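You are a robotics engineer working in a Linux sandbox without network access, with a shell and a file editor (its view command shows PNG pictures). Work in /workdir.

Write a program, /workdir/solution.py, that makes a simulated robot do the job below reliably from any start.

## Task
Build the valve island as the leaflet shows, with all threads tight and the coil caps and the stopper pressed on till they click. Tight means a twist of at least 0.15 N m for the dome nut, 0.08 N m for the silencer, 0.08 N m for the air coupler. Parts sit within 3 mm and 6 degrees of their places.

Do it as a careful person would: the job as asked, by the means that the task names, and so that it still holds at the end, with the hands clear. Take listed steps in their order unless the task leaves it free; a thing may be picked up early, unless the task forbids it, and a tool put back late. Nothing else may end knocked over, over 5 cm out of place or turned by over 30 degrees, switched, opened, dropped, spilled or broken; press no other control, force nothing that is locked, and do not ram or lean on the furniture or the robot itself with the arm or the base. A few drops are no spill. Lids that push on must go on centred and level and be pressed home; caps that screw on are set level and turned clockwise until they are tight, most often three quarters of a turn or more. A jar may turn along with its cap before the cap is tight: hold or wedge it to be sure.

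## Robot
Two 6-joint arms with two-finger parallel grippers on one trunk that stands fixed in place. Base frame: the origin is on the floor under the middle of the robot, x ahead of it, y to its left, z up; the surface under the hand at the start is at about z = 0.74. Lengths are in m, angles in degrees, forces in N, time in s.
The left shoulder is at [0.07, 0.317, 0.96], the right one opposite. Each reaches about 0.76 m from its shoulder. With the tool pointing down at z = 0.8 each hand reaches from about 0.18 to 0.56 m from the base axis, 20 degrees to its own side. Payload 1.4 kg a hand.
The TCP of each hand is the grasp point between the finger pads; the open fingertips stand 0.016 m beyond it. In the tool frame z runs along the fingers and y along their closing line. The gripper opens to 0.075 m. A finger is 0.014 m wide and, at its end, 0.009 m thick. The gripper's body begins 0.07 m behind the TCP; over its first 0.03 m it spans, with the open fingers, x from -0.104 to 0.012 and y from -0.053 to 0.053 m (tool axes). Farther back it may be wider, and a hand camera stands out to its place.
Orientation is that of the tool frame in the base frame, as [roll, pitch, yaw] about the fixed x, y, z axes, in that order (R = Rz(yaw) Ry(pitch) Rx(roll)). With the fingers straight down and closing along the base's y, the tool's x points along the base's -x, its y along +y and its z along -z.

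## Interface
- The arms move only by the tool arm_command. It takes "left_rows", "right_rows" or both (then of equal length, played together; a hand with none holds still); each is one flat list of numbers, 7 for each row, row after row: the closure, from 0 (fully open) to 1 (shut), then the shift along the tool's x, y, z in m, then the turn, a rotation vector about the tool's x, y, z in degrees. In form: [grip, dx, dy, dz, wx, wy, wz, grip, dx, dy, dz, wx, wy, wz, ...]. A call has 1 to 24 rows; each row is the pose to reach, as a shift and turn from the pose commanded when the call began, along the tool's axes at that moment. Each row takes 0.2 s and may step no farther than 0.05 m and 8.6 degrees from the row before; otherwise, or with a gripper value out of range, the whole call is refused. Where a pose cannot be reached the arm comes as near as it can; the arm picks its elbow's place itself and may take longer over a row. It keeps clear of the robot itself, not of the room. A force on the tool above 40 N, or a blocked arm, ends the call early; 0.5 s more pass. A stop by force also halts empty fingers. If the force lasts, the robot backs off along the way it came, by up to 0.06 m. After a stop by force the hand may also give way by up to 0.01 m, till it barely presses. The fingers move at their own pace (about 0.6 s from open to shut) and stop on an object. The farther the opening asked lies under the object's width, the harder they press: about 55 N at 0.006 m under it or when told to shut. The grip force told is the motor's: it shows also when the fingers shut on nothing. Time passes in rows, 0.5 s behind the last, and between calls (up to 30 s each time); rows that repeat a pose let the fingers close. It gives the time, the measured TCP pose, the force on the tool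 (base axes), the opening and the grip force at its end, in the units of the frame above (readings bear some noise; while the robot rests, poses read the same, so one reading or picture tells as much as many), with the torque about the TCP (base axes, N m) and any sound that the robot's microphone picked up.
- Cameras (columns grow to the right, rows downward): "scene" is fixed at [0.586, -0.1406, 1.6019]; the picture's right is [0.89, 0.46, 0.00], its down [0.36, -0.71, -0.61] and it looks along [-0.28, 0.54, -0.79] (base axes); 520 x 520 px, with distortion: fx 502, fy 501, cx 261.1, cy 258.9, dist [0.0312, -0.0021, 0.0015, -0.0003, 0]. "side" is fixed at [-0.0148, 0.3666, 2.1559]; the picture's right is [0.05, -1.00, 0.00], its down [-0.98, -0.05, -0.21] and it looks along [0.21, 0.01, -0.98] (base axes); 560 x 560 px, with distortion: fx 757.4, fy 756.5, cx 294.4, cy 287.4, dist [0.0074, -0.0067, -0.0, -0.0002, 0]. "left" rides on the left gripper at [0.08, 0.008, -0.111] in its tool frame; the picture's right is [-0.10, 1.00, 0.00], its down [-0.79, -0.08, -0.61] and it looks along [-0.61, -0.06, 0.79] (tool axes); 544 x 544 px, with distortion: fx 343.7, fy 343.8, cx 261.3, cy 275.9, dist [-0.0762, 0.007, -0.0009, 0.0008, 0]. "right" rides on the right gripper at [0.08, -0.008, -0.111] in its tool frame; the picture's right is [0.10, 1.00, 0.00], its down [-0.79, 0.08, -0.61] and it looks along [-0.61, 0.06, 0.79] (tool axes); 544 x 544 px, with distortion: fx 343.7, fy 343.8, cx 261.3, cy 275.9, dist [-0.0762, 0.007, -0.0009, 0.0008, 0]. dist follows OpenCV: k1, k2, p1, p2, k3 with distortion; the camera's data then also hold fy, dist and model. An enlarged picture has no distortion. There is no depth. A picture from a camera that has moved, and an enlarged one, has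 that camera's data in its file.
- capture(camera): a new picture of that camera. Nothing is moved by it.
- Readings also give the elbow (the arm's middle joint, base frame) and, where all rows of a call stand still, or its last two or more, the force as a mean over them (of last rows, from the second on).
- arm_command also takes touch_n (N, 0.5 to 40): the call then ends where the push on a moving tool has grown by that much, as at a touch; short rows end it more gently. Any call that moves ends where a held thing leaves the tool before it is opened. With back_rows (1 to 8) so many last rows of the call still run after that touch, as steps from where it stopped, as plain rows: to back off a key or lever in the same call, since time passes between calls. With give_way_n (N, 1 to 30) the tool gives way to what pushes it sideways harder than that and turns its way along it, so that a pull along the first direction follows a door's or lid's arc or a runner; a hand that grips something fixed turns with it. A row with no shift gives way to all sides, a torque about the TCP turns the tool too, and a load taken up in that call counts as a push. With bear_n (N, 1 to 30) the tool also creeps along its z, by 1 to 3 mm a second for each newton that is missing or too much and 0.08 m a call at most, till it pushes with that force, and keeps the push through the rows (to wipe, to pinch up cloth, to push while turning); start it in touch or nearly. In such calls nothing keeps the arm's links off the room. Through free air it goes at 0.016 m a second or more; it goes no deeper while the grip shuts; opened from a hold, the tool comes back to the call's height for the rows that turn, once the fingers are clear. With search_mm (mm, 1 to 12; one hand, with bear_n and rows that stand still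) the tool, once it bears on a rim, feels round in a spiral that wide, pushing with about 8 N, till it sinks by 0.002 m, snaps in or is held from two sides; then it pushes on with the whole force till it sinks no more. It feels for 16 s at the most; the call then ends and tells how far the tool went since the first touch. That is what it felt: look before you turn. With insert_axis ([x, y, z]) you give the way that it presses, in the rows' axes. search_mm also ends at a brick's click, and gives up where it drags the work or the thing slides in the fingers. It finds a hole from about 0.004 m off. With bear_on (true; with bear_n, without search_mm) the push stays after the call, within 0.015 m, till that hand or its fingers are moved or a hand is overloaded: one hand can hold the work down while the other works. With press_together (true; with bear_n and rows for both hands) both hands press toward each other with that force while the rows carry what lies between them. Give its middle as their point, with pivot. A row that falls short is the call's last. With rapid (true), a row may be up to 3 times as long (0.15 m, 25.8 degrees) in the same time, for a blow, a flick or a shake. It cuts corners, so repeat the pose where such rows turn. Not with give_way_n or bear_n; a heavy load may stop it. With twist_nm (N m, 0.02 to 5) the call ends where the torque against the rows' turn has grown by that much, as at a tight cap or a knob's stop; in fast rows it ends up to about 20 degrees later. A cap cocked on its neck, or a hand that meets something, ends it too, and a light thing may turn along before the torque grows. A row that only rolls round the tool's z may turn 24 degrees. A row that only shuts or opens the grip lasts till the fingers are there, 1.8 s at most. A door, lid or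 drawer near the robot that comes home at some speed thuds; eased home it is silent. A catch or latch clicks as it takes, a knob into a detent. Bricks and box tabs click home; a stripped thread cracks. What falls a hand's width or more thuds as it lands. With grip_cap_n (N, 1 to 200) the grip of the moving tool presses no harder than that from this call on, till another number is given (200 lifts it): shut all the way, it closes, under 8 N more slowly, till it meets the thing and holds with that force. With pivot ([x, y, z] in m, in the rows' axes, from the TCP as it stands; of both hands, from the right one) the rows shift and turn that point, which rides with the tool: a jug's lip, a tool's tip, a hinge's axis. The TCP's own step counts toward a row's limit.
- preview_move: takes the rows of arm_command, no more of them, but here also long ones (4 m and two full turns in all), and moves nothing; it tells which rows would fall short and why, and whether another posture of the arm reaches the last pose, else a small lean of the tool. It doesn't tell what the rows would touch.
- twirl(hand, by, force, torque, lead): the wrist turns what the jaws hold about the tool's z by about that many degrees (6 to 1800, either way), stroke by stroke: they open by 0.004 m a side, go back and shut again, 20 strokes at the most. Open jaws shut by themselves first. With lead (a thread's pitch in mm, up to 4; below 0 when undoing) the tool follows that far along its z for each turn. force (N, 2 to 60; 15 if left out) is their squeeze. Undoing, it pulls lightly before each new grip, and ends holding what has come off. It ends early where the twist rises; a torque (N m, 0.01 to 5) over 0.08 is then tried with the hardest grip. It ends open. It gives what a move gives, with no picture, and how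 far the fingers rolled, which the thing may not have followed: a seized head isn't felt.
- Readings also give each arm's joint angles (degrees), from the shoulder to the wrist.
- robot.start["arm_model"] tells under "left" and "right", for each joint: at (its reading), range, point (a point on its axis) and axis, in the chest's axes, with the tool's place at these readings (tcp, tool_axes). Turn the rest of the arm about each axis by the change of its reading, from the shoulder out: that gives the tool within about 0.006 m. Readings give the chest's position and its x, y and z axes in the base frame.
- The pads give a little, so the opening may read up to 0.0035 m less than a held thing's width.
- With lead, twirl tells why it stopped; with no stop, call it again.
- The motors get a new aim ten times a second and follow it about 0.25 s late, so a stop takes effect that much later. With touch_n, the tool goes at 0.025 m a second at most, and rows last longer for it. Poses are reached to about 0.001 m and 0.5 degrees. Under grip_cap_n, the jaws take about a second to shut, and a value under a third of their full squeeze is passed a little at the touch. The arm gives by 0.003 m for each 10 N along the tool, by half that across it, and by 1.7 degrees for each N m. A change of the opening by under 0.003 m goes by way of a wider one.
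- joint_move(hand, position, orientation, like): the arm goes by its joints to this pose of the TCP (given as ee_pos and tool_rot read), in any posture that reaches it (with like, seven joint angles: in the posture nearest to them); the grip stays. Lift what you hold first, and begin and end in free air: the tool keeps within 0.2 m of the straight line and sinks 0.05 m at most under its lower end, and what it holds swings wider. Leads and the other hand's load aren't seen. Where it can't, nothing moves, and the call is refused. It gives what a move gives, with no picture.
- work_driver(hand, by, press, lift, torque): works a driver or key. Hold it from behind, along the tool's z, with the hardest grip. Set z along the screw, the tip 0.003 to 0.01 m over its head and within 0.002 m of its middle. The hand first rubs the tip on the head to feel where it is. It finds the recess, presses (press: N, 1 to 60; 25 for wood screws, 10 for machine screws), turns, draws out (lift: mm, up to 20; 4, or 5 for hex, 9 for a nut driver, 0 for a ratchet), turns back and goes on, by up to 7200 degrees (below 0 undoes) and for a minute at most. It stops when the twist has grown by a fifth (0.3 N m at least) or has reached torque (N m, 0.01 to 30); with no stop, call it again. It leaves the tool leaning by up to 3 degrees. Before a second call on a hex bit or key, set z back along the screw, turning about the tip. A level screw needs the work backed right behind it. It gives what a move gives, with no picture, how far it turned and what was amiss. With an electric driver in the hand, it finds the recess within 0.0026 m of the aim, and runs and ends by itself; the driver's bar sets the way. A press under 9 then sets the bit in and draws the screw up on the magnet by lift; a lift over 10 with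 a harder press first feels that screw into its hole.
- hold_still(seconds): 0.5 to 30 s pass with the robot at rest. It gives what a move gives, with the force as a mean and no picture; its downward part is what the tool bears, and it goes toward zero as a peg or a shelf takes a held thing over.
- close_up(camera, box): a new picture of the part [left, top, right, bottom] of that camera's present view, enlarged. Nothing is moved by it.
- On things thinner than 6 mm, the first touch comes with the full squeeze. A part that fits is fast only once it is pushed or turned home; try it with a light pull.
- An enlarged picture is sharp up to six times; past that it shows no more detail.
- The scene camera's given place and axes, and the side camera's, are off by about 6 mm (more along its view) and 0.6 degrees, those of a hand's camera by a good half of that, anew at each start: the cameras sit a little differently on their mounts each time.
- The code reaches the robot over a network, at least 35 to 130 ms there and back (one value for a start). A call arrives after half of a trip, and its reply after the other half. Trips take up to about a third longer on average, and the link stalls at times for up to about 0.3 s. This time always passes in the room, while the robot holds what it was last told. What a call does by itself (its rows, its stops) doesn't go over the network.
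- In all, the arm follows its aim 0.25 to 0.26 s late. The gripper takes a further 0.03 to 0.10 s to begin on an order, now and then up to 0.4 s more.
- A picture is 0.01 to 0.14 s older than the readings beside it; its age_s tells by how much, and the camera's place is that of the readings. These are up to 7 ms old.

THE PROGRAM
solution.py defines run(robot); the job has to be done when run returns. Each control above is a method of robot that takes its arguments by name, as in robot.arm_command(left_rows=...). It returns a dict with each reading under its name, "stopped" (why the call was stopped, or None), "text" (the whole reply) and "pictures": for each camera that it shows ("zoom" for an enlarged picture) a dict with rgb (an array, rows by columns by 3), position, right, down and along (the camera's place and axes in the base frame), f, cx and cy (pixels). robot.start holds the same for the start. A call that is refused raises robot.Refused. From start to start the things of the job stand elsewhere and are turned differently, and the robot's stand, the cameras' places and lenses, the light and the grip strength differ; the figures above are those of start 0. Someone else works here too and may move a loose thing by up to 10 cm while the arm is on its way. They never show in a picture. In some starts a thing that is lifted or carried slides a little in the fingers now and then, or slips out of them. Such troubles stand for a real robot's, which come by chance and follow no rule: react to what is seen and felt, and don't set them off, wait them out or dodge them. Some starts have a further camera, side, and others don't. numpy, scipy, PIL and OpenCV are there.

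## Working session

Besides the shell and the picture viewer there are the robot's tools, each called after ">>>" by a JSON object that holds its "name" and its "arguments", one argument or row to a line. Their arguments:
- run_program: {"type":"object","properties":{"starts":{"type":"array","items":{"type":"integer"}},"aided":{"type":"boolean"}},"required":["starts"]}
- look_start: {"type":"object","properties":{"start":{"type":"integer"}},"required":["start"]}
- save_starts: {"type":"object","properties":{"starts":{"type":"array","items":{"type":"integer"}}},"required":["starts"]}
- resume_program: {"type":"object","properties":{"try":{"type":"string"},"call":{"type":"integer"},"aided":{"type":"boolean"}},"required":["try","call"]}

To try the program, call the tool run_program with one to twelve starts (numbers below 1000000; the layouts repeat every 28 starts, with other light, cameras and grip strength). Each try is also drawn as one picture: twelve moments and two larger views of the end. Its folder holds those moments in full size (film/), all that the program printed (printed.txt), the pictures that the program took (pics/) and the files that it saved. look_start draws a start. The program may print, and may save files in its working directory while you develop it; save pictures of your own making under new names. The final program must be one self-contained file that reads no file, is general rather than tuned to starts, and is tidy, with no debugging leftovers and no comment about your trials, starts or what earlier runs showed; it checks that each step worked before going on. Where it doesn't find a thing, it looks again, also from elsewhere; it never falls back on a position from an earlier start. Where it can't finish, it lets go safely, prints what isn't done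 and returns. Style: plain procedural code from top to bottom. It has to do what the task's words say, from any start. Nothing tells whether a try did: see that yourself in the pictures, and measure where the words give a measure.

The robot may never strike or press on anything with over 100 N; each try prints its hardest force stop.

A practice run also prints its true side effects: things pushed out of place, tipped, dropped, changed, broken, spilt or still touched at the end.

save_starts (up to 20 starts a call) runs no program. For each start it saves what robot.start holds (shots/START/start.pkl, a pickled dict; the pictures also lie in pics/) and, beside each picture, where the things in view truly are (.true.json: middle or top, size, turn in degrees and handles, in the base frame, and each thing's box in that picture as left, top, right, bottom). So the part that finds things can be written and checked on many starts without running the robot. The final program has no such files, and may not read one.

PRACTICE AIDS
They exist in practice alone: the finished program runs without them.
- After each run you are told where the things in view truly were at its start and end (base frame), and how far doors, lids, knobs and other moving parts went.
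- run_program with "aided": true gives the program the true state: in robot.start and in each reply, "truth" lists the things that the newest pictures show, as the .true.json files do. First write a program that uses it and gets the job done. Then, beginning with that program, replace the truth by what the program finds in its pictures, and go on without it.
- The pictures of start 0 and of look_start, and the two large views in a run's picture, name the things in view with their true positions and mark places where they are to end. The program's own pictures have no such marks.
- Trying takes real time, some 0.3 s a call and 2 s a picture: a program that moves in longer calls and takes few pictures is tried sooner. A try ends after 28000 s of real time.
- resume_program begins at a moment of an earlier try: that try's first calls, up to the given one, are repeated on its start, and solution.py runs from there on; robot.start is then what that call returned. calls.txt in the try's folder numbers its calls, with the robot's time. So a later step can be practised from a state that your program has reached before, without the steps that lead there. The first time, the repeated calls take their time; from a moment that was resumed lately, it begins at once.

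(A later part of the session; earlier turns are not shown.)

```bash
cd /workdir; cat src/b_shapes.py src/e_calibration.py; grep -n "^def \|^[A-Z_]* = " src/a_geometry.py | cut -c1-170
```

```text
# ---------------------------------------------------------------- solid models (given in mm)

def circle(n, phase=0.0):
    angle = phase + np.arange(n) * 2 * np.pi / n
    return np.c_[np.cos(angle), np.sin(angle)]


def prism(lower, upper, z0, z1, stuff, holes=(), round_=None):
    """A convex solid between two outlines. A hole is (x, y, radius, height of its floor)."""
    a = np.c_[lower, np.full(len(lower), z0)] * MM
    b = np.c_[upper, np.full(len(upper), z1)] * MM
    sides = np.cross(np.roll(a, -1, 0) - a, b - a)
    sides /= norm(sides)[:, None]
    corners = np.vstack([a, b])
    middle = corners.mean(0)
    return Record(a=a, b=b, z0=z0 * MM, z1=z1 * MM, stuff=stuff, round=round_, corners=corners, middle=middle,
                  normals=np.vstack([UP, -UP, sides]), offsets=np.r_[z1 * MM, -z0 * MM, (sides * a).sum(1)],
                  holes=np.array(holes, float).reshape(-1, 4) * MM, radius=norm(corners - middle).max())


def rectangle(x0, x1, y0, y1):
    return np.array([[x0, y0], [x1, y0], [x1, y1], [x0, y1]], float)


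def block(x0, x1, y0, y1, z0, z1, stuff, holes=()):
    return prism(rectangle(x0, x1, y0, y1), rectangle(x0, x1, y0, y1), z0, z1, stuff, holes)


def cone(r0, r1, z0, z1, stuff, at=(0, 0), bore=None):
    rim = circle(20) * 1.006
    holes = [(*at, *bore)] if bore else ()
    return prism(at + rim * r0, at + rim * r1, z0, z1, stuff, holes, np.array([*at, r0, r1]) * MM)


def hexagon(across_flats, z0, z1, stuff):
    outline = circle(6) * across_flats / np.sqrt(3)
    return prism(outline, outline, z0, z1, stuff)


def placed(solid, T):
    """A solid moved by a pose that keeps it upright."""
    a, b = apply(T, solid.a) / MM, apply(T, solid.b) / MM
    holes = np.insert(apply(T, solid.holes[:, [0, 1, 3]]), 2, solid.holes[:, 2], 1) / MM
    round_ = None if solid.round is None else np.r_[apply(T, solid.middle)[:2], solid.round[2:]]
    return prism(a[:, :2], b[:, :2], a[0, 2], b[0, 2], solid.stuff, holes, round_)


def model(solids, sign=(), symmetry=1, lying=()):
    """sign: the stuffs that betray the thing; lying: the own directions that may point up, besides z."""
    corners = np.vstack([s.corners for s in solids])
    middle = (corners.min(0) + corners.max(0)) / 2
    parting = np.zeros((len(solids), len(solids), 4))
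    for (i, a), (j, b) in itertools.permutations(enumerate(solids), 2):
        normals, offsets = np.vstack([a.normals, -b.normals]), np.r_[a.offsets, -b.offsets]
        k = ((b.corners @ normals.T).min(0) - (a.corners @ normals.T).max(0)).argmax()
        parting[i, j] = *normals[k], offsets[k]
    rims = [(i, np.c_[(x, y) + r * circle(12), np.full(12, z)], z == s.z1)
            for i, s in enumerate(solids) for x, y, r, floor in s.holes
            for z in (s.z1, s.z0)[:1 + (floor <= s.z0)] if r > 0]
    return Record(solids=solids, sign=sign, symmetry=symmetry, lying=np.array(lying, float).reshape(-1, 3),
                  corners=corners, middle=middle, radius=norm(corners - middle).max(), parting=parting, rims=rims,
                  points=np.vstack([corners] + [rim for _, rim, _ in rims]),
                  ends=np.cumsum([0] + [len(s.corners) for s in solids] + [12] * len(rims)))


PLATE = 24
STATIONS = (-46, 0, 46)
STUDS = ((-80, -12), (80, -12))
VENTS = ((118, -22), (118, 22))
AIR_IN = (-118, -22)
FITTING = (-118, 22)
ROUND = 0
THREADED = ("nut", "silencer", "coupler")

MODELS = {
    "manifold": model(
        [block(-135, 135, -42, 42, 0, PLATE, "alu",
               [(x, y, 2.5, PLATE - 1) for x in STATIONS for y in (-20, -12, -4)]
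               + [(x, y, 5, PLATE - 10) for x, y in (*VENTS, AIR_IN)]),
         block(-60, 60, 25, 41, PLATE, PLATE + 2, "alu")]
        + [cone(2.45, tip, low, high, "steel", (x, y)) for x in STATIONS for y in (-30, 6)
           for tip, low, high in ((2.45, PLATE, 34.7), (1.25, 34.7, 36))]
        + [cone(*sizes, "steel", at) for at in STUDS for sizes in ((6, 6, PLATE, 56), (2.9, 2.9, 56, 69.8), (2.9, 2, 69.8, 72.2))]
        + [cone(7.7, 7.7, PLATE, 35.5, "brass", FITTING), cone(7.8, 7.8, 35.5, 37.5, "blue", FITTING, (4.25, 36))],
        sign=["blue"]),
    "gasket": model(
        [block(-12, 12, -24, 24, 0, 3, "green",
               [(0, y, 2.95, 0) for y in (-18, 18)] + [(0, y, 2.2, 0) for y in (-8, 0, 8)])],
        sign=["green"], symmetry=2),
    "valve": model(
        [block(-11, 11, -24, 24, 0, 30, "white"), block(-11, 11, 24, 50, 0, 11.8, "blue"),
         cone(4.4, 4.4, 11.8, 46.8, "brass", (0, 37)), cone(4.4, 3.4, 46.8, 48, "brass", (0, 37))],
        sign=["blue"], lying=[(1, 0, 0), (-1, 0, 0), (0, 1, 0)]),
    "bar": model(
        [block(-89, 89, -8, 8, 0, 8, "black", [(x, 0, 3.35, 0) for x in (-80, 80)])],
        sign=["black"], symmetry=2, lying=[(0, 1, 0)]),
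    "nut": model(
        [cone(7, 7, 0, 1.1, "brass"), hexagon(10, 1.1, 9.3, "brass"),
         cone(4.7, 3.7, 9.3, 11.8, "brass"), cone(3.7, 1.5, 11.8, 13, "brass")],
        sign=["brass"], symmetry=6, lying=[(0, 1, 0.25)]),
    "coil": model(
        [block(-11, 11, -12, 12, 0, 26, "black", [(0, 0, 4.9, 0)]), block(-9.4, 9.4, 12, 24, 4.5, 22.3, "amber")],
        sign=["amber"], lying=[(1, 0, 0), (0, 1, 0)]),
    "cap": model(
        [cone(9, 9, 0, 12, "orange"), cone(9, 8, 12, 13, "orange")],
        sign=["orange"], symmetry=ROUND, lying=[(0, 1, 0)]),
    "silencer": model(
        [cone(4.4, 4.4, 0, 6, "brass"), hexagon(17, 6, 15, "brass"),
         cone(8, 6.8, 15, 36, "copper"), cone(6.8, 5, 36, 38, "copper")],
        sign=["copper"], symmetry=6, lying=[(0, 1, 0.06)]),
    "coupler": model(
        [cone(4.5, 4.5, 0, 6, "brass"), hexagon(17, 6, 15, "brass"),
         cone(8.5, 8.5, 15, 17.6, "steel"), cone(10.9, 10.9, 17.6, 41.5, "steel", bore=(5, 30))],
        sign=["brass"], symmetry=6, lying=[(0, 1, 0)]),
    "stopper": model(
        [cone(3.9, 3.9, 0, 11, "red"), cone(7.5, 7.5, 11, 26, "red")],
        sign=["red"], symmetry=ROUND, lying=[(0, 1, 0), (0, 0, -1)]),
    "long rest": model(
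        [block(-64, 64, -20, 20, 0, 6, "wood")] + [block(x, x + 8, -20, 20, 6, 14, "wood") for x in (-64, 56)],
        sign=["wood"], symmetry=2),
    "wide rest": model(
        [block(-60, 60, -25, 25, 0, 6, "wood")] + [block(x, x + 8, -25, 25, 6, 12, "wood") for x in (-60, -4, 52)],
        sign=["wood"], symmetry=2),
    "holder": model(
        [block(-96, 96, -20, 20, 0, 16, "slate", [(x, 0, 5, 5) for x in (-76.5, -25.5, 25.5, 76.5)])],
        sign=["slate"], symmetry=2),
    "driver": model(
        [cone(6.7, 6.7, 0, 26, "steel"), cone(3.8, 3.8, 26, 127, "steel"), cone(11.5, 12.5, 127, 149, "green"),
         cone(12.5, 16.3, 149, 175, "rubber"), cone(16.3, 16.7, 175, 211, "rubber"), cone(16.7, 11.5, 211, 229, "green")],
        sign=["rubber"], symmetry=ROUND, lying=[(0, 1, -0.055)]),
    "leaflet": model(
        [prism(rectangle(-211, 211, 0, 220), rectangle(-211, 211, 150, 152), 0, 260, "white")],
        sign=["white"]),
}


def finger(side, width):
    """One finger in the tool frame, from its tip back to the carriage."""
    sections = [(15.3, -6, 5.6, 0, 1.9), (0, -14, 6.2, 0.5, 5.8), (-12, -27, 6.6, 1, 10),
                (-28, -47, 7.2, 1.6, 15.5), (-44, -95, 8, 2.2, 21), (-54, -95, 8.5, 2.6, 24), (-72, -95, 8.5, 2.6, 24)]
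    outlines = [rectangle(x0, x1, *sorted(side * (width / 2 / MM + np.array([y0, y1]))))
                for _, x0, x1, y0, y1 in sections]
    return [prism(outlines[k + 1], outlines[k], sections[k + 1][0], sections[k][0], "black")
            for k in range(len(sections) - 1)]


def gripper(width):
    """The solids of the gripper that its own camera sees; the fingertips come first."""
    near, far = finger(1, width), finger(-1, width)
    carriage = block(-2, 9, -width / 2 / MM - 24, width / 2 / MM + 24, -76, -62, "black")
    return [near[0], far[0], *near[1:], *far[1:], carriage, block(-104, 12, -54, 54, -200, -72, "black")]


PLATFORM_TILES = [model([block(x, x + 85, y, y + 87, 793, 869, "black")]) for x in (-85, 0, 85) for y in range(-435, 435, 87)]


# ---------------------------------------------------------------- where the arms and the work truly are
#
# One Kalman filter holds the errors of both arms and their cameras, the manifold's place,
# and the pose of the one part being handled (in the base frame, or in the tool's once it is held).

OFFSET, FLEX, SLACK, MOUNT, DRIFT, JITTER = (slice(k, k + 6) for k in range(0, 36, 6))
STAND = slice(36, 39)
ARM_STATE = {"left": slice(0, 39), "right": slice(39, 78)}
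MANIFOLD, PART = slice(78, 81), slice(81, 87)
DRIFT_SIZE = np.array([0.08, 0.08, 0.1, 0.15, 0.15, 0.15]) * DEG
JITTER_SIZE = 0.045 * DEG
ARM_DOUBT = np.r_[np.full(6, 2.2 * DEG), np.array([0.01, 0.1, 0.15, 0.6, 0.6, 0.01]) * DEG, np.full(6, 0.05 * DEG),
                  np.full(3, 2.5 * MM), np.full(3, 0.35 * DEG), DRIFT_SIZE, np.full(6, JITTER_SIZE), np.array([1, 1, 2.5]) * MM]
ARM_USUAL = np.r_[np.zeros(12), np.array([0.1, 0.08, 0.05, 0.05, 0.08, 0.08]) * DEG, np.zeros(21)]


def camera_mount(hand):
    """The camera's nominal pose in the tool frame."""
    side = SIDE[hand]
    R = np.array([[-0.0974 * side, -0.7869, -0.6094], [0.9952, -0.077 * side, -0.0597 * side], [0, -0.6123, 0.7906]])
    u, _, vt = np.linalg.svd(R)
    return pose(u @ vt, [0.0804, 0.0078 * side, -0.1114])


def joint_error(x, hand, q, lean):
    """True joint angles less those read; lean tells which way each joint last turned."""
    own = x[ARM_STATE[hand]]
    return own[OFFSET] + own[FLEX] * weight_torque(q) - own[SLACK] * lean + own[DRIFT] + own[JITTER]


def tool_pose(cell, hand, x=None, q=None):
    x, arm = cell.x if x is None else x, cell.arms[hand]
    q = arm.q if q is None else q
    return moved(forward(hand, q + joint_error(x, hand, q, arm.lean)), x[ARM_STATE[hand]][STAND])


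def camera_in_tool(cell, hand, x=None):
    return cell.arms[hand].mount @ shift((cell.x if x is None else x)[ARM_STATE[hand]][MOUNT])


def camera_pose(cell, hand, x=None):
    return tool_pose(cell, hand, x) @ camera_in_tool(cell, hand, x)


def manifold_pose(cell, x=None):
    dx, dy, angle = (cell.x if x is None else x)[MANIFOLD]
    return cell.manifold_start @ pose(turn(2, angle), [dx, dy, 0])


def part_pose(cell, x=None):
    x = cell.x if x is None else x
    T = cell.part_start @ shift(x[PART])
    return T if cell.holder is None else tool_pose(cell, cell.holder, x) @ T


def joints_for(cell, hand, T, lean=0.0):
    """The joint readings at which the tool truly stands at T (one pose or many)."""
    T = T.copy()
    T[..., :3, 3] -= cell.x[ARM_STATE[hand]][STAND]
    true = backward(hand, T)
    x = cell.x.copy()
    x[ARM_STATE[hand]][JITTER] = 0
    q = true - joint_error(x, hand, true, lean)
    q = true - joint_error(x, hand, q, lean)
    q[..., 2] = np.where(true[..., 2] > 14 * DEG, q[..., 2], 0)
    return q


def restart(cell, where, covariance):
    cell.x[where] = 0
    cell.P[where, :] = cell.P[:, where] = 0
    cell.P[where, where] = covariance


def set_manifold(cell, T, doubt):
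    cell.manifold_start = pose(turn(2, np.arctan2(T[1, 0], T[0, 0])), [T[0, 3], T[1, 3], TABLE])
    restart(cell, MANIFOLD, np.diag([doubt, doubt, doubt / 0.15]) ** 2)


def loosen_manifold(cell, doubt):
    cell.P[MANIFOLD, MANIFOLD] += np.diag([doubt, doubt, doubt / 0.1]) ** 2


def set_part(cell, T, doubt):
    """Starts to follow a part that is not held; doubt is given along and about the base axes."""
    to_own = np.kron(np.eye(2), T[:3, :3].T)
    cell.part_start, cell.holder = T, None
    restart(cell, PART, to_own @ np.diag(doubt) ** 2 @ to_own.T)


def reframe_part(cell, holder):
    """Hands the followed part over to a hand's frame, or back to the base frame."""
    def in_new_frame(x):
        return part_pose(cell, x) if holder is None else inverse(tool_pose(cell, holder, x)) @ part_pose(cell, x)
    start = in_new_frame(cell.x)
    change = np.eye(len(cell.x))
    change[PART] = slope(lambda x: unshift(inverse(start) @ in_new_frame(x)), cell.x)
    cell.P = change @ cell.P @ change.T
    cell.part_start, cell.holder = start, holder
    cell.x[PART] = 0


def loosen_part(cell, frame, doubt):
    """Admits that the part may have moved by about doubt along and about the axes of a frame, given in the base frame."""
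    own = inverse(part_pose(cell)) @ frame
    A = slope(lambda x: unshift(own @ shift(x) @ inverse(own)), np.zeros(6)) * doubt
    cell.P[PART, PART] += A @ A.T


def age_calibration(cell, hand, travel):
    """After a move the errors that belong to one posture fade, and new ones come."""
    first = ARM_STATE[hand].start
    for where, keep, size in ((DRIFT, np.exp(-travel / (50 * DEG)), DRIFT_SIZE), (JITTER, np.exp(-travel / (0.3 * DEG)), np.full(6, JITTER_SIZE))):
        k = np.arange(where.start, where.stop) + first
        cell.x[k] *= keep
        cell.P[k, :] *= keep
        cell.P[:, k] *= keep
        cell.P[k, k] += size ** 2 * (1 - keep ** 2)


def learn(cell, misfit, H, pull=0.0, limit=np.inf):
    """Corrects the filter so that misfit(x) comes near zero, weighted by H, unless that strains it beyond limit."""
    x = cell.x
    for attempt in range(2):
        A = slope(misfit, x)
        gain = np.linalg.inv(np.eye(len(H)) + H @ A @ cell.P @ A.T)
        gap = misfit(x) + A @ (cell.x - x)
        x = cell.x + cell.P @ A.T @ gain @ (pull - H @ gap)
    strain = gap @ gain @ H @ gap
    if strain < limit:
        P = cell.P - cell.P @ A.T @ gain @ H @ A @ cell.P
        cell.x, cell.P = x, (P + P.T) / 2
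    return strain


def doubt_of(cell, place):
    """Covariance of a pose that depends on the filter's state, in that pose's own frame."""
    back = inverse(place(cell.x))
    A = slope(lambda x: unshift(back @ place(x)), cell.x)
    return A @ cell.P @ A.T


def learn_fit(cell, place, fit, limit=np.inf):
    """Takes in an edge fit; place(x) is the pose in the camera's frame that the filter expects."""
    middle = fit.edges.points.mean(0)
    size = np.sqrt((norm(fit.edges.points - middle) ** 2).mean())
    ray = middle - inverse(fit.pose)[:3, 3]
    floor = np.diag(np.r_[np.full(3, 0.1 * MM), np.full(3, 0.15 * MM / size + 0.05 * DEG)]) ** 2
    floor[:3, :3] += np.outer(ray, ray) * (0.1 * MM / size) ** 2
    about = slope(lambda x: unshift(pose(p=middle) @ shift(x) @ pose(p=-middle)), np.zeros(6))
    soften = np.linalg.inv(np.eye(6) + fit.H @ about @ floor @ about.T)
    back = inverse(fit.pose)
    return learn(cell, lambda x: unshift(back @ place(x)), soften @ fit.H, soften @ fit.pull, limit)
15:MM = 1e-3
16:DEG = np.pi / 180
17:TABLE = 0.74
18:UP = np.array([0.0, 0.0, 1.0])
23:def turn(axis, angle):
33:def pose(R=np.eye(3), p=(0, 0, 0)):
40:def inverse(T):
44:def apply(T, points):
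48:def shift(x):
53:def unshift(T):
57:def moved(T, step):
61:def spun(T, angle, centre=None):
68:def norm(v):
72:def slope(function, x, columns=None):
83:def spread_about(T, centre, doubt):
92:SIDE = {"left": 1, "right": -1}
93:LOWEST = np.array([-125, -80, 21, -88, -88, -118]) * DEG
94:HIGHEST = np.array([125, 115, 170, 88, 88, 118]) * DEG
95:STIFFNESS = np.array([80.0, 80, 80, 10, 10, 10])
96:FINGERS_DOWN = np.diag([-1.0, 1, -1])
97:UPPER_ARM = 0.264
98:FOREARM = np.array([0.245, 0, 0.06])
99:WRIST = 0.0741
100:WRIST_TO_TCP = np.array([-0.044, 0, -0.1662])
101:FULL_OPENING = 0.075
104:def shoulder(hand):
108:def linkage(hand, q):
124:def forward(hand, q):
128:def jacobian(hand, q):
133:def backward(hand, T):
151:def weight_torque(q):
160:def joints_read(reply, hand):
165:def pointing(p, yaw, tilt=0.0):
```

```bash
cd /workdir; cat dev/rig.py dev/exp12.py dev/exp11.py dev/lg.sh dev/ed.py dev/build.py
```

```text
# development wrapper: logs calls, keeps pictures with their cameras, saves checkpoints
import os;os.environ['OMP_NUM_THREADS']=os.environ['OPENBLAS_NUM_THREADS']='1'
import sys,time,pickle,json,traceback,copy
sys.path.insert(0,'/workdir/dev')
import numpy as np,cv2,types
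cv2.setNumThreads(1)
import build
prog=types.ModuleType('prog');sys.modules['prog']=prog;SRC=build.source();open('prog_used.py','w').write(SRC);exec(compile(SRC,os.path.abspath('prog_used.py'),'exec'),prog.__dict__)
from prog import *
np.set_printoptions(precision=2,suppress=True,linewidth=200)
LOG=open('log.txt','w');T0=time.time()
G=types.SimpleNamespace(calls=0,clock=0,truth=None,n=0,last=None)
def log(*a):
    print('[%d %.0f/%.0f/%.0f]'%(G.calls,G.clock,time.time()-T0,time.process_time()),*a,file=LOG);LOG.flush()
class Proxy:
    def __init__(s,r):s.r=r;s.start=r.start;s.Refused=r.Refused;G.truth=r.start.get('truth');s.f=open('texts.txt','w')
    def __getattr__(s,n):
        f=getattr(s.r,n)
        def call(**k):
            try:r=f(**k)
            finally:G.calls+=1
            G.clock=r.get('clock',G.clock);G.truth=r.get('truth') or G.truth;G.last=r
            print(G.calls,n,{a:(len(b)//7 if 'rows' in a and isinstance(b,list) else b) for a,b in k.items()},'\n',r['text'] if n not in('capture','close_up') else '',file=s.f);s.f.flush()
            if r.get('stopped'):log('  STOP',n,r['stopped'])
            if 'heard:' in r['text']:log('  HEARD',r['text'].partition('heard:')[2].partition('\n')[0])
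            return r
        return call
def keep(name,obj):pickle.dump(obj,open(name+'.pkl','wb'))
def snap(cell):
    c=copy.copy(cell);c.robot=None;return c
def pack(v):
    u=copy.copy(v);u.rgb=cv2.imencode('.jpg',v.rgb,[1,97,cv2.IMWRITE_JPEG_SAMPLING_FACTOR,cv2.IMWRITE_JPEG_SAMPLING_FACTOR_444])[1];u.hidden=cv2.imencode('.png',v.hidden)[1];return u
def light(cell):
    c=snap(cell);c.failures=[];c.work=None;c.lenses={k:Record(**{**vars(l),'rgb':np.zeros((len(l.rgb),1,3),np.uint8),'hidden':np.zeros((len(l.rgb),1),np.uint8)}) for k,l in c.lenses.items()};return c
def hook(name):
    def deco(w):
        f=getattr(prog,name);g=lambda *a,**k:w(f,*a,**k);setattr(prog,name,g);globals()[name]=g;return g
    return deco
DRIVES=open('drives.pkl','wb');os.makedirs('m',exist_ok=True)
NAME={id(m):k for k,m in MODELS.items()}
@hook('fit_edges')
def _(f,*a,**k):
    r=f(*a,**k)
    if r is not None and (getattr(G,'fit',None) is None or r.quality>G.fit.quality):G.fit=r
    return r
@hook('learn_fit')
def _(f,*a,**k):
    G.strain=f(*a,**k);return G.strain
@hook('measure')
def _(f,cell,view,shape,place,*a,**k):
    G.n+=1;G.fit=None;G.strain=-1;name='work' if shape is cell.work else NAME.get(id(shape),'fingers');before=inverse(camera_pose(cell,view.hand))@place(cell.x)
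    keep('m/%03d'%G.n,dict(cell=light(cell),view=pack(view),name=name,others=a[0] if a else k.get('others',()),call=G.calls))
    r=f(cell,view,shape,place,*a,**k);after=inverse(camera_pose(cell,view.hand))@place(cell.x);d=unshift(inverse(before)@after)
    im=view.rgb[:,:,::-1].copy();im[view.hidden>0]=im[view.hidden>0]*.8+[40,0,0]
    if G.fit is not None:
        for p in project(view,apply(G.fit.pose,G.fit.edges.points)):cv2.circle(im,tuple(int(round(x*16)) for x in p),12,(0,0,255) if r is None else (255,0,255),-1,cv2.LINE_AA,4)
    cv2.imwrite('m/%03d_%s.jpg'%(G.n,name),im)
    log('  measure',G.n,name,'OK' if r else 'FAIL','q %.2f sup %d strain %.1f'%((G.fit.quality,G.fit.support,G.strain) if G.fit else (0,0,0)),'moved',d[:3]/MM,d[3:]/DEG)
    return r
@hook('drive')
def _(f,cell,hand,rows,*a,**k):
    arm=cell.arms[hand];b=dict(hand=hand,q0=arm.q,aim0=arm.aim,lag0=arm.lag.copy(),lean0=arm.lean,t0=cell.clock,rows=[(r.q,r.push) for r in rows],opt=k,load=len(arm.load))
    r=f(cell,hand,rows,*a,**k);pickle.dump(dict(b,q1=arm.q,aim1=arm.aim,lag1=arm.lag.copy(),t1=cell.clock,extra=cell.extra,F=arm.force),DRIVES);DRIVES.flush();e=(forward(hand,arm.q)-forward(hand,rows[-1].q))[:3,3]
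    log('  drive',hand,len(rows),k or '','err',e/MM,'dq',(arm.q-rows[-1].q)/DEG,'F',arm.force,'Mz %.2f'%arm.moment[2],'w %.1f'%(arm.width/MM),'z %.1f'%((tool_pose(cell,hand)[2,3]-TABLE)/MM),'T' if cell.extra>SETTLING_TIME else '');return r
def guarded(f):
    def run(robot):
        try:f(Proxy(robot))
        except Exception:log(traceback.format_exc());print(traceback.format_exc()[-600:])
        log('end')
    return run
def checkpoint(name,cell,**k):
    keep('ck_'+name,dict(cell=snap(cell),calls=G.calls,**k));log('CHECKPOINT',name,G.calls)
def restore(robot,path):
    d=pickle.load(open('/workdir/runs/'+path+'.pkl','rb'));d['cell'].robot=robot;d['cell'].clock=robot.start['clock']-time.process_time();G.calls=d['calls'];return Record(**d)
def brief(cell,plan):
    e=seat_error(cell,plan.seat);arm=cell.arms[plan.hand]
    return 'off %s %s F %s M %s w %.1f'%(e[:3]/MM,e[3:]/DEG,arm.force,arm.moment,arm.width/MM)
def pl(p):return 'plan %s %s cost %.1f site %s tilt %.0f %s'%(p.thing.kind,p.hand,p.cost,p.grasp.site.point/MM,np.arccos(-p.grasp.taken[2,2])/DEG,'relay' if p.spot is not None else '') if p else 'no plan'

START=int(os.getcwd().split('start')[-1]) if 'start' in os.getcwd() else 0
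def where(t):return '%s %s up %s'%(t.kind,np.round(t.pose[:3,3]/MM-[0,0,740]),t.pose[2,:3])
@hook('plan_move')
def _(f,cell,*a,**k):
    p=f(cell,*a,**k);log(pl(p),where(p.thing) if p else '');return p
@hook('work_on')
def _(f,cell,seat):
    log('WORK',seat.kind,seat.pose[:2,3]/MM);G.seat=seat
    try:return f(cell,seat)
    except Exception as e:
        log('MISHAP',repr(e),'in',[x.name for x in traceback.extract_tb(e.__traceback__) if x.name not in('_','<lambda>')][1:]);keep('mishap%d'%G.calls,light(cell));raise
@hook('enter')
def _(f,cell,plan,*a):
    G.plan=plan;G.looks=0;r=f(cell,plan,*a);log('ENTERED',plan.thing.kind,'tries',G.looks//2,brief(cell,plan));return r
@hook('look_at_seat')
def _(f,cell,*a,**k):
    r=f(cell,*a,**k);G.looks+=1;log('  seat',brief(cell,G.plan));return r
@hook('check_seat')
def _(f,cell,hand,thing,*a):
    seat=thing.seat
    try:return f(cell,hand,thing,*a)
    finally:e=seat_error(cell,seat);log('CHECK',thing.kind,e[:3]/MM,e[3:]/DEG,'manifold',cell.x[MANIFOLD]/[MM,MM,DEG])
@hook('shut_on')
def _(f,cell,hand,thing,place):
    o=cell.arms[hand].width;d=(inverse(tool_pose(cell,hand))@thing.pose)
    try:return f(cell,hand,thing,place)
    finally:log('  shut',thing.kind,'from %.1f to %.1f (%.1f)'%(o/MM,cell.arms[hand].width/MM,place.width/MM),'site in tool',apply(d,place.point)/MM)
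@hook('take_stock')
def _(f,cell,view,*a):
    old=list(cell.things);G.stock=getattr(G,'stock',0)+1;keep('stock%02d'%G.stock,dict(cell=light(cell),view=pack(view)));r=f(cell,view,*a)
    gone=[t for t in old if all(t is not u for u in cell.things)];new=[t for t in cell.things if all(t is not u for u in old)]
    log('STOCK',G.stock,view.hand,'gone',[where(t) for t in gone],'new',[where(t) for t in new] if len(new)<9 else len(new),'missing',{k:n-sum(t.kind==k for t in cell.things) for k,n in WANTED.items() if n!=sum(t.kind==k for t in cell.things)});return r
@hook('plan_stroke')
def _(f,cell,*a):
    r=f(cell,*a);log(' stroke',r[0],'angle %.0f tilt %.0f'%(r[2]/DEG,np.arccos(-r[1][2,2])/DEG),'manifold',cell.x[MANIFOLD]/[MM,MM,DEG]);return r
@hook('turn_held')
def _(f,cell,hand,thing,*a,**k):
    T=tool_pose(cell,hand);r=f(cell,hand,thing,*a,**k);d=unshift(tool_pose(cell,hand)@inverse(T))[5];d=d if d<.5 else d-2*np.pi;thing.total=getattr(thing,'total',0)-d
    e=seat_error(cell,thing.seat);log(' turned %.0f total %.0f'%(-d/DEG,thing.total/DEG),r,'off',e[:3]/MM,e[3:5]/DEG,'F',cell.arms[hand].force,'M',cell.arms[hand].moment,'w %.1f'%(cell.arms[hand].width/MM));return r
from rig import *
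def tell(cell,hand,tag):
    shoot(cell,hand);ts=G.truth;ts=ts['things'] if isinstance(ts,dict) else ts
    M=[t for t in ts if t['name']=='valve manifold'];arm=cell.arms[hand]
    if not M:log(tag,'no manifold');return
    M=M[0];R=turn(2,M['yaw']*DEG)
    for t in ts:
        if t['name']=='dome nut':
            p=R.T@(np.array(t['centre'])-M['centre'])/MM
            if norm(p[:2])<140 and t['foot_top_z'][0]>.75:log(' TRUE',tag,p[:2],'z',(np.array(t['foot_top_z'])-TABLE)/MM,'yaw',t['yaw'],'tilt',t['tilt'],'man',M['centre'][:2],M['yaw'],'F',arm.force,'M',arm.moment,'toolz %.1f'%((tool_pose(cell,hand)[2,3]-TABLE)/MM))
@hook('enter')
def _(f,cell,plan,*a):
    f(cell,plan,*a)
    if plan.thing.kind=='nut':
        tell(cell,plan.hand,'entered');log(G.truth if START==1 else '')
        if START%2:
            lower_home(cell,plan.hand,plan.thing,3);tell(cell,plan.hand,'pushed')
@hook('turn_held')
def _(f,cell,hand,thing,*a,**k):
    r=f(cell,hand,thing,*a,**k);tell(cell,hand,'turned');return r
@hook('work_fingers')
def _(f,cell,hand,*a,**k):
    r=f(cell,hand,*a,**k)
    if cell.handled.kind=='nut':tell(cell,hand,'fingers')
    return r
@hook('tighten')
def _(f,cell,hand,thing):
    arm=cell.arms[hand];robot=cell.robot
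    for F in (20,55):
        work_fingers(cell,hand,0,F)
        for j in range(5):
            take_readings(cell,robot.arm_command(**{hand+'_rows':[1.,0,0,0,0,0,2.]*3}));tell(cell,hand,'more %d q6 %.1f w %.1f'%(F,arm.q[5]/DEG,arm.width/MM))
    take_readings(cell,robot.arm_command(**{hand+'_rows':[1.,0,0,0,0,0,-4]*3}));log('  back','q6 %.1f'%(arm.q[5]/DEG),'M',arm.moment);lose_aim(cell,hand)
    thing.fast=True
@guarded
def run(robot):
    cell=new_cell(robot);take_stock(cell,get_bearings(cell))
    try:finish_seat(cell,STEPS[2][0])
    except RuntimeError:pass
    for s in STEPS[3]:
        for k in range(3):
            try:
                if not is_done(cell,s):work_on(cell,s)
            except RuntimeError:
                if occupant(cell,s):occupant(cell,s).seat=None
                recover(cell)
from rig import *
@hook('tighten')
def _(f,cell,hand,thing):
    arm=cell.arms[hand];robot=cell.robot
    for F in (20,55):
        work_fingers(cell,hand,0,F)
        for j in range(10):
            take_readings(cell,robot.arm_command(**{hand+'_rows':[1.,0,0,0,0,0,2.]*3}))
            log('  more',F,'q6 %.1f'%(arm.q[5]/DEG),'M',arm.moment,'F',arm.force,'w %.1f'%(arm.width/MM))
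    take_readings(cell,robot.arm_command(**{hand+'_rows':[1.,0,0,0,0,0,-4]*3}));log('  back','q6 %.1f'%(arm.q[5]/DEG),'M',arm.moment);lose_aim(cell,hand)
    thing.fast=True
@guarded
def run(robot):
    cell=new_cell(robot);take_stock(cell,get_bearings(cell))
    todo={24:STEPS[0]+STEPS[1]+STEPS[2]+STEPS[3][:1],1:STEPS[6][:1],7:STEPS[7]+STEPS[8],3:STEPS[0][:1]+STEPS[1][:1]+STEPS[4][:1]+STEPS[5][:1]}[START]
    for s in todo:finish_seat(cell,s)
#!/bin/bash
# lg.sh run from [n] : short log
sed -n "/$2/,\$p" /workdir/runs/$1/log.txt | cut -d']' -f2- | grep -v -E "${4:-^   drive|OK q 0.[5-9]}" | sed 's/  */ /g; s/\[ /[/g' | cut -c1-170 | head -${3:-60}
import glob,re
def sub(old,new,count=1):
    hits=[f for f in sorted(glob.glob('/workdir/src/*.py')) if old in open(f).read()]
    assert len(hits)==1,(len(hits),old[:80])
    s=open(hits[0]).read();assert count==0 or s.count(old)==count,(s.count(old),old[:80]);open(hits[0],'w').write(s.replace(old,new))
def put(code,after=None):
    """replace a top-level function (or add it after another one)"""
    code=code.strip('\n')+'\n';name=re.match(r'def (\w+)',code).group(1)
    for f in sorted(glob.glob('/workdir/src/*.py')):
        s=open(f).read();m=re.search(r'^def %s\(.*?(?=\n\n\n\S|\Z)'%(after or name),s,re.S|re.M)
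        if m:
            old=m.group(0);tail='\n' if old.endswith('\n') else ''
            new=(old.rstrip('\n')+'\n\n\n' if after else '')+code.rstrip('\n')+tail
            open(f,'w').write(s[:m.start()]+new+s[m.end():]);return
    raise Exception('no '+name)
def drop(name):
    for f in sorted(glob.glob('/workdir/src/*.py')):
        s=open(f).read();m=re.search(r'\n\n^def %s\(.*?(?:\n(?=\n\n\S)|\Z)'%name,s,re.S|re.M)
        if m:open(f,'w').write(s[:m.start()]+s[m.end():]);return
    raise Exception('no '+name)
import glob
def source(): return ''.join(open(f).read() for f in sorted(glob.glob('/workdir/src/*.py')))
def build(path='/workdir/dev/prog.py'): open(path,'w').write(source())
if __name__=='__main__': build()
```

```bash
cd /workdir; for r in runs/025_* runs/026_* runs/023_*; do echo $r $(tail -1 $r/log.txt | cut -c1-40) pics $(grep -c -E "^[0-9]+ (capture|close_up)" $r/texts.txt); done; du -sh runs; df -h /workdir | tail -1; cat dev/t.py; free -m
```

```text
runs/025_start1 [142 274/297/24] end pics 42
runs/025_start24 [439 628/941/74] end pics 224
runs/025_start3 [259 367/457/42] end pics 136
runs/025_start7 [139 55/195/45] end pics 128
runs/026_start1 [655 885/1117/72] end pics 292
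runs/026_start16 [552 839/917/53] end pics 280
runs/026_start24 [486 804/970/102] end pics 232
runs/026_start7 [506 732/851/69] end pics 238
runs/023_start1 [252 390/365/32] end pics 86
runs/023_start16 [165 211/262/34] end pics 92
runs/023_start24 [248 364/437/62] end pics 133
runs/023_start3 [204 303/360/38] end pics 101
runs/023_start7 [152 167/231/32] end pics 90
2.1G	runs
/dev/vda        252G  3.9G   78G   5% /
import sys;sys.path.insert(0,'/workdir/dev')
from util import *
def pre(d):
    q,lean=d.q0,d.lean0
    for r,push in d.rows:
        step=r-q;q,lean=r,np.clip(lean+step/PRESLIDING,-1,1)
    c=q-lag_terms(q,lean)@d.lag0
    if push.any():c=c+jacobian(d.hand,q).T@push/STIFFNESS
    return forward(d.hand,np.clip(c,LOWEST-[0,0,6*DEG,0,0,0],HIGHEST)),lean
run=sys.argv[1];D=[d for d in drives(run) if d.hand==sys.argv[2]];a,b=int(sys.argv[3]),int(sys.argv[4])
D=[d for d in D if a<=d.t1+80<=b]
aim=D[0].aim0;lag=D[0].lag0
for d in D:
    goal,lean=pre(d);aim=aim@inverse(d.aim0)@goal
    c=backward(d.hand,aim);q=c+lag_terms(c,lean)@lag
    e=(forward(d.hand,d.q1)-forward(d.hand,q))[:3,3]/MM
    print('%4.0f n%2d'%(d.t1+80,len(d.rows)),'tw' if 'twist_nm' in d.opt else '  ','L' if d.load else ' ','dz %4.0f'%((forward(d.hand,d.q1)-forward(d.hand,d.q0))[2,3]/MM),'raw',e,'dq',(d.q1-q)/DEG,'Fz %.1f'%d.F[2],'x %.2f'%d.extra,'learned',(d.aim1-aim)[:3,3]/MM)
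               total        used        free      shared  buff/cache   available
Mem:            3987         359        3551          13         309        3627
Swap:              0           0           0
```

```bash
cd /workdir; grep -A3 -m3 "arm_command" runs/026_start1/texts.txt | cut -c1-900 | head -30; grep -v -E "^[0-9]+ |^ ?clock|^(left|right|chest)" runs/02[3-6]*/texts.txt -h | sed 's/[-0-9.]\+/N/g' | sort | uniq -c | sort -rn | head -30 | cut -c1-260
```

```text
1 arm_command {'left_rows': 15} 
 clock: 3.6
left_ee_pos: [0.0393, 0.5528, 1.0111]
left_tool_rot: [179.6, 11.9, -84.7]
--
2 arm_command {'right_rows': 14} 
 clock: 7.1
left_ee_pos: [0.0372, 0.5521, 1.0105]
left_tool_rot: [179.6, 11.9, -85.0]
--
12 arm_command {'left_rows': 24} 
 clock: 15.5
left_ee_pos: [0.4052, 0.0057, 0.9361]
left_tool_rot: [175.4, 6.9, 130.7]
   2074  
     57 stops so far: N, the hardest at N N
      4 stopped in row N (right hand): the held thing left the tool; the commanded pose is now the measured one
      4 stopped in row N (left hand): the torque grew by the amount asked; the commanded pose is now the measured one
      2 stopped in row N (right hand): the torque grew by the amount asked; the commanded pose is now the measured one
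      2 heard: snap
      1 stopped in row N (right hand): the force on the tool passed its limit at N N (the readings are from after the stop); the commanded pose is now the measured one
      1 stopped in row N (left hand): the held thing left the tool; the commanded pose is now the measured one
```

```bash
cd /workdir; grep -c "drive left" runs/026_start1/log.txt;  grep -c "drive right" runs/026_start1/log.txt; OMP_NUM_THREADS=1 python dev/t.py 026_start1 left 0 2000 | sed 's/  */ /g; s/\[ /[/g' | sed -n '18,75p' | cut -c1-150
```

```text
168
125
 357 n 5 L dz -9 raw [-0.39 0.48 4.69] dq [0.12 -0.39 -0.34 0.76 -0.25 -0.3 ] Fz 3.2 x 0.69 learned [-1.71 0.85 -2.56]
 358 n 3 L dz 11 raw [-1.11 -1.31 -3.33] dq [-0.19 0.53 -0.19 0.02 -0.02 -0.03] Fz -1.6 x 0.70 learned [-1.12 0.44 -2.66]
 360 n 7 L dz -5 raw [-2.6 -0.08 -3.31] dq [-0.14 -0.07 0.9 -0.56 -0.03 0.12] Fz 0.3 x 0.58 learned [-1.64 0.64 -2.78]
 362 n 5 L dz -6 raw [-1.37 -0.34 3.82] dq [0.06 -0.37 -0.11 0.61 -0.49 -0.08] Fz 5.4 x 0.69 learned [-1.71 0.7 -2.79]
 363 n 3 L dz 13 raw [-1.26 0.03 -2.93] dq [-0.09 0.16 0.36 -0.28 0.09 -0.05] Fz -1.5 x 0.79 learned [-1.42 0.5 -2.91]
 365 n 7 L dz -5 raw [-2.14 0.34 -2.39] dq [-0.08 -0.23 0.97 -0.56 0.01 0.32] Fz 0.2 x 0.58 learned [-1.85 0.68 -2.82]
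 367 n 5 L dz -8 raw [-0.99 0.4 3.76] dq [0.02 -0.44 -0.08 0.58 -0.09 -0.17] Fz 3.8 x 0.67 learned [-1.93 0.75 -2.81]
 368 n 3 L dz 14 raw [-0.68 -0.85 -1.46] dq [-0.13 0.32 -0.26 0.19 0.01 0.02] Fz -1.0 x 0.68 learned [-1.37 0.44 -2.66]
 370 n 7 L dz -4 raw [-0.77 -0.51 -0.57] dq [-0.14 -0.14 0.36 -0.29 0.14 0.07] Fz 0.3 x 0.67 learned [-1.47 0.54 -2.49]
 372 n 5 L dz -9 raw [-1.39 -0.88 4.56] dq [-0.06 -0.48 -0.12 0.66 -0.32 0.17] Fz 4.4 x 0.66 learned [-1.55 0.61 -2.48]
 373 n 3 L dz 12 raw [-0.03 -0.12 -2.35] dq [-0.1 0.4 -0.25 0.06 0.27 -0.13] Fz -1.8 x 0.70 learned [-1.04 0.33 -2.52]
 376 n 7 L dz -5 raw [-1.86 -0.42 -2.12] dq [-0.16 0.03 0.42 -0.19 0.04 0.17] Fz 0.9 x 0.78 learned [-1.38 0.41 -2.47]
 377 n 5 L dz -8 raw [-1.55 -0.49 3.99] dq [-0.03 -0.42 -0.11 0.62 -0.29 -0.24] Fz 4.1 x 0.70 learned [-1.46 0.47 -2.47]
 379 n 3 L dz 11 raw [-1.62 0.62 -4.02] dq [-0.04 0.18 0.58 -0.43 0.07 -0.07] Fz -0.8 x 0.72 learned [-1.37 0.39 -2.74]
 381 n 7 L dz -3 raw [-0.47 1.17 -2.28] dq [0.15 0.14 0.31 -0.24 -0.12 -0.2 ] Fz -0.1 x 0.58 learned [-1.24 0.93 -2.79]
 382 n 5 L dz -9 raw [-1.38 0.51 3.17] dq [0.04 -0.25 -0.26 0.8 -0.16 -0.3 ] Fz 5.0 x 0.70 learned [-1.32 0.99 -2.79]
 384 n 3 L dz 11 raw [-1.06 0.1 -5.34] dq [-0.02 0.42 0.51 -0.62 -0.08 -0.05] Fz -1.7 x 0.70 learned [-1.01 0.74 -3.23]
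 386 n 7 L dz -2 raw [-1.65 0.29 -2.24] dq [-0.11 -0.28 0.99 -0.74 0.17 0.09] Fz 0.5 x 0.58 learned [-1.49 0.88 -3.06]
 387 n 5 L dz -9 raw [-0.48 0.42 3.02] dq [0.12 -0.25 -0.17 0.57 -0.3 0.05] Fz 3.7 x 0.68 learned [-1.57 0.95 -3.06]
 389 n 3 L dz 14 raw [-0.46 -0.3 -2.61] dq [-0.08 0.41 -0.16 0.03 0.07 -0.1 ] Fz -1.3 x 0.69 learned [-1.07 0.68 -2.95]
 391 n 7 L dz -6 raw [-2.04 1. -2.66] dq [-0.06 -0.13 0.78 -0.39 0.22 -0.01] Fz 0.9 x 0.57 learned [-1.48 1. -2.81]
 392 n 5 L dz -8 raw [-1.11 0.65 3.29] dq [0.19 -0.26 -0.15 0.7 -0.52 -0.14] Fz 4.9 x 0.70 learned [-1.56 1.07 -2.81]
 394 n 3 L dz 13 raw [-0.84 -0.08 -3.48] dq [-0.1 0.58 -0.31 0.21 0.15 -0.2 ] Fz -1.3 x 0.70 learned [-1. 0.8 -2.68]
 396 n 7 L dz -7 raw [-3.48 0.22 -4.85] dq [-0.18 0.18 0.76 -0.28 0.11 0.16] Fz -0.1 x 0.58 learned [-1.52 0.75 -2.81]
 397 n 5 L dz -6 raw [-1.42 0.66 2.34] dq [0.16 -0.23 0.01 0.53 -0.47 -0.17] Fz 4.1 x 0.69 learned [-1.6 0.81 -2.81]
 399 n 3 L dz 14 raw [-2.64 -0.16 -3.29] dq [-0.16 0.08 0.59 -0.26 0.04 -0.04] Fz -0.5 x 0.69 learned [-1.54 0.73 -2.82]
 401 n 7 L dz -4 raw [-0.82 0.16 -1.83] dq [-0.01 0.01 0.41 -0.31 -0.04 0.14] Fz 1.7 x 0.67 learned [-1.47 0.73 -2.68]
 402 n 5 L dz -10 raw [-1.33 0.16 2.7 ] dq [0.15 -0.47 0.42 0.05 -0.61 -0.19] Fz 4.2 x 0.79 learned [-1.55 0.8 -2.67]
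 404 n 3 L dz 13 raw [-1.79 -0.35 -3.62] dq [-0.33 0.48 -0.24 0.35 0.63 -0.02] Fz -0.8 x 0.69 learned [-1.15 0.54 -2.48]
 406 n 7 L dz -3 raw [-2.48 1.47 -1.7 ] dq [0.02 -0.59 1.45 -0.84 0.08 -0.06] Fz 1.2 x 0.58 learned [-1.76 1.1 -2.2 ]
 407 n 5 L dz -9 raw [-1.75 0.68 3.45] dq [0.03 -0.6 0.33 0.38 -0.11 -0.12] Fz 3.2 x 0.69 learned [-1.84 1.17 -2.2 ]
 409 n 3 L dz 12 raw [-1.07 0.08 -4.46] dq [-0.13 0.44 0.15 -0.21 0.28 -0.09] Fz -1.2 x 0.88 learned [-1.33 0.82 -2.4 ]
 410 n 3 L dz 21 raw [-1.96 0.54 -2.39] dq [-0.09 0.08 0.33 0.05 0.18 -0.02] Fz -3.1 x 0.59 learned [-1.41 0.88 -2.33]
 418 n34 L dz -88 raw [-1.79 -0.03 -0.85] dq [-0.16 -0.22 0.61 -0.47 -0.08 0.12] Fz 0.7 x 0.60 learned [-2.14 1.34 -1.73]
 420 n 6 L dz -18 raw [-1.42 -0.82 4.2 ] dq [-0.33 -0.59 0.11 0.51 0.3 0.21] Fz 6.6 x 0.76 learned [-2.27 1.44 -1.72]
 423 n 4 dz 30 raw [-1.65 0.47 -1.57] dq [-0.09 0.23 0. 0.24 -0.09 -0.08] Fz -1.0 x 0.68 learned [-1.97 1.07 -1.65]
 424 n 4 dz 35 raw [-1.82 -0.01 -1.94] dq [-0.19 0.3 0.01 0.18 0.02 0.03] Fz -0.5 x 0.59 learned [-1.77 0.83 -1.63]
 431 n28 dz 188 raw [-2.74 0.52 2.03] dq [0.31 0.09 -0.54 0.32 0.28 -0.67] Fz 1.0 x 0.60 learned [-1.99 -0.16 3.05]
 440 n34 dz -216 raw [-2.8 -0.27 -1.83] dq [-0.24 0.16 0.16 0.09 -0.13 0.23] Fz 0.6 x 0.60 learned [-3.21 -0.44 -0.85]
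 442 n 6 dz -21 raw [-1.41 0.25 -0.28] dq [0.05 -0.07 0.12 0.12 -0.39 0.09] Fz 0.4 x 0.80 learned [-2.75 0.07 -0.3 ]
 444 n 5 dz -15 raw [-2.98 -0.39 -2.4 ] dq [-0.28 0.15 0.36 -0.23 -0.09 0.22] Fz 0.3 x 0.62 learned [-3.11 -0.05 -0.82]
 447 n 4 dz 38 raw [-1.89 -0.22 -1. ] dq [-0.12 0.11 0.03 0.2 -0.18 0.03] Fz -0.9 x 0.66 learned [-2.93 -0.01 -0.83]
 455 n31 L dz 56 raw [-2.14 1. -4.33] dq [0.03 0.23 0.58 -0.24 -0.12 -0.15] Fz -0.3 x 0.80 learned [-2.58 -0.06 -0.96]
 457 n 4 L dz -11 raw [-2.56 0.67 -4.9 ] dq [-0.07 0.11 0.93 -0.58 0.01 0.02] Fz 0.7 x 0.73 learned [-2.77 -0.07 -1.09]
 458 n 5 L dz -10 raw [-1.61 1.6 0.13] dq [0.09 -0.11 0.15 0.38 -0.02 -0.13] Fz 2.0 x 0.74 learned [-2.86 -0.02 -1.09]
 460 n 3 L dz 15 raw [-0.6 -0.68 -3.9 ] dq [-0.05 0.53 -0.03 -0.2 -0.15 -0.13] Fz -2.0 x 0.70 learned [-2.29 -0.23 -1.06]
 462 n 7 L dz -4 raw [-1.41 0.54 -2.58] dq [0.02 0.12 0.4 -0.16 -0.12 0.11] Fz 1.1 x 0.58 learned [-2.45 -0.15 -0.88]
 463 n 5 L dz -10 raw [-1.43 0.97 1.51] dq [0.14 -0.38 0.4 0.12 -0.31 -0.1 ] Fz 4.6 x 0.70 learned [-2.54 -0.1 -0.88]
 465 n 3 L dz 14 raw [-0.46 -0.34 -3.74] dq [-0.05 0.66 -0.33 0.12 -0.04 -0.12] Fz -1.2 x 0.69 learned [-2.02 -0.31 -0.83]
 467 n 7 L dz -3 raw [-0.6 -0.45 -1.3 ] dq [-0.05 0.13 0.09 -0.07 -0.08 0.15] Fz 0.8 x 0.58 learned [-2.13 -0.38 -0.64]
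 468 n 5 L dz -11 raw [-0.65 0.61 2.56] dq [0.07 -0.54 0.41 -0.03 -0.12 -0.14] Fz 3.0 x 0.70 learned [-2.22 -0.33 -0.64]
 470 n 3 L dz 14 raw [-0.7 -1.2 -2.53] dq [-0.14 0.51 -0.32 0.15 -0.08 0.02] Fz -0.9 x 0.76 learned [-1.9 -0.51 -0.59]
 472 n 7 L dz -5 raw [-0.36 0.43 -2.17] dq [0.08 0.09 0.37 -0.36 -0.14 0.06] Fz 0.5 x 0.58 learned [-2.09 -0.31 -0.56]
 473 n 5 L dz -9 raw [-0.45 -0.1 3.16] dq [-0.09 -0.44 0.02 0.3 0.17 0.05] Fz 3.8 x 0.70 learned [-2.18 -0.26 -0.56]
 475 n 3 L dz 13 raw [-0.2 -0.24 -2.96] dq [0.03 0.67 -0.49 0.29 -0.2 -0.11] Fz -0.8 x 0.75 learned [-1.77 -0.4 -0.5 ]
 477 n 7 L dz -7 raw [-2.41 1.06 -4.34] dq [0.01 0.02 0.98 -0.62 -0.06 -0.06] Fz 0.7 x 0.58 learned [-2.38 -0.05 -0.52]
 478 n 5 L dz -7 raw [-1.06 0.27 2.65] dq [0. -0.49 0.28 0.2 -0.08 0.18] Fz 4.2 x 0.62 learned [-2.46 -0. -0.52]
 480 n 3 L dz 10 raw [-2.05 0.21 -6.23] dq [-0.05 0.52 0.52 -0.48 -0.09 -0.14] Fz -1.1 x 0.70 learned [-2.34 -0.12 -0.95]
```

```bash
cd /workdir; OMP_NUM_THREADS=1 python dev/t.py 026_start1 left 0 2000 | sed 's/  */ /g; s/\[ /[/g; s/dq \[[^]]*\]//' | awk '/tw/{f=1} f' | head -64 | cut -c1-110
```

```text
 664 n 9 tw L dz 1 raw [-1.19 -3.97 3.33]  Fz 2.7 x 0.66 learned [-5.02 2.39 -8.45]
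 667 n 4 dz 36 raw [-4.68 -0.51 -7.03]  Fz 0.3 x 0.77 learned [-4.63 1.82 -8.58]
 675 n31 dz 140 raw [-4.05 0.65 -6.46]  Fz 0.5 x 0.60 learned [-4.17 1.58 -5.64]
```

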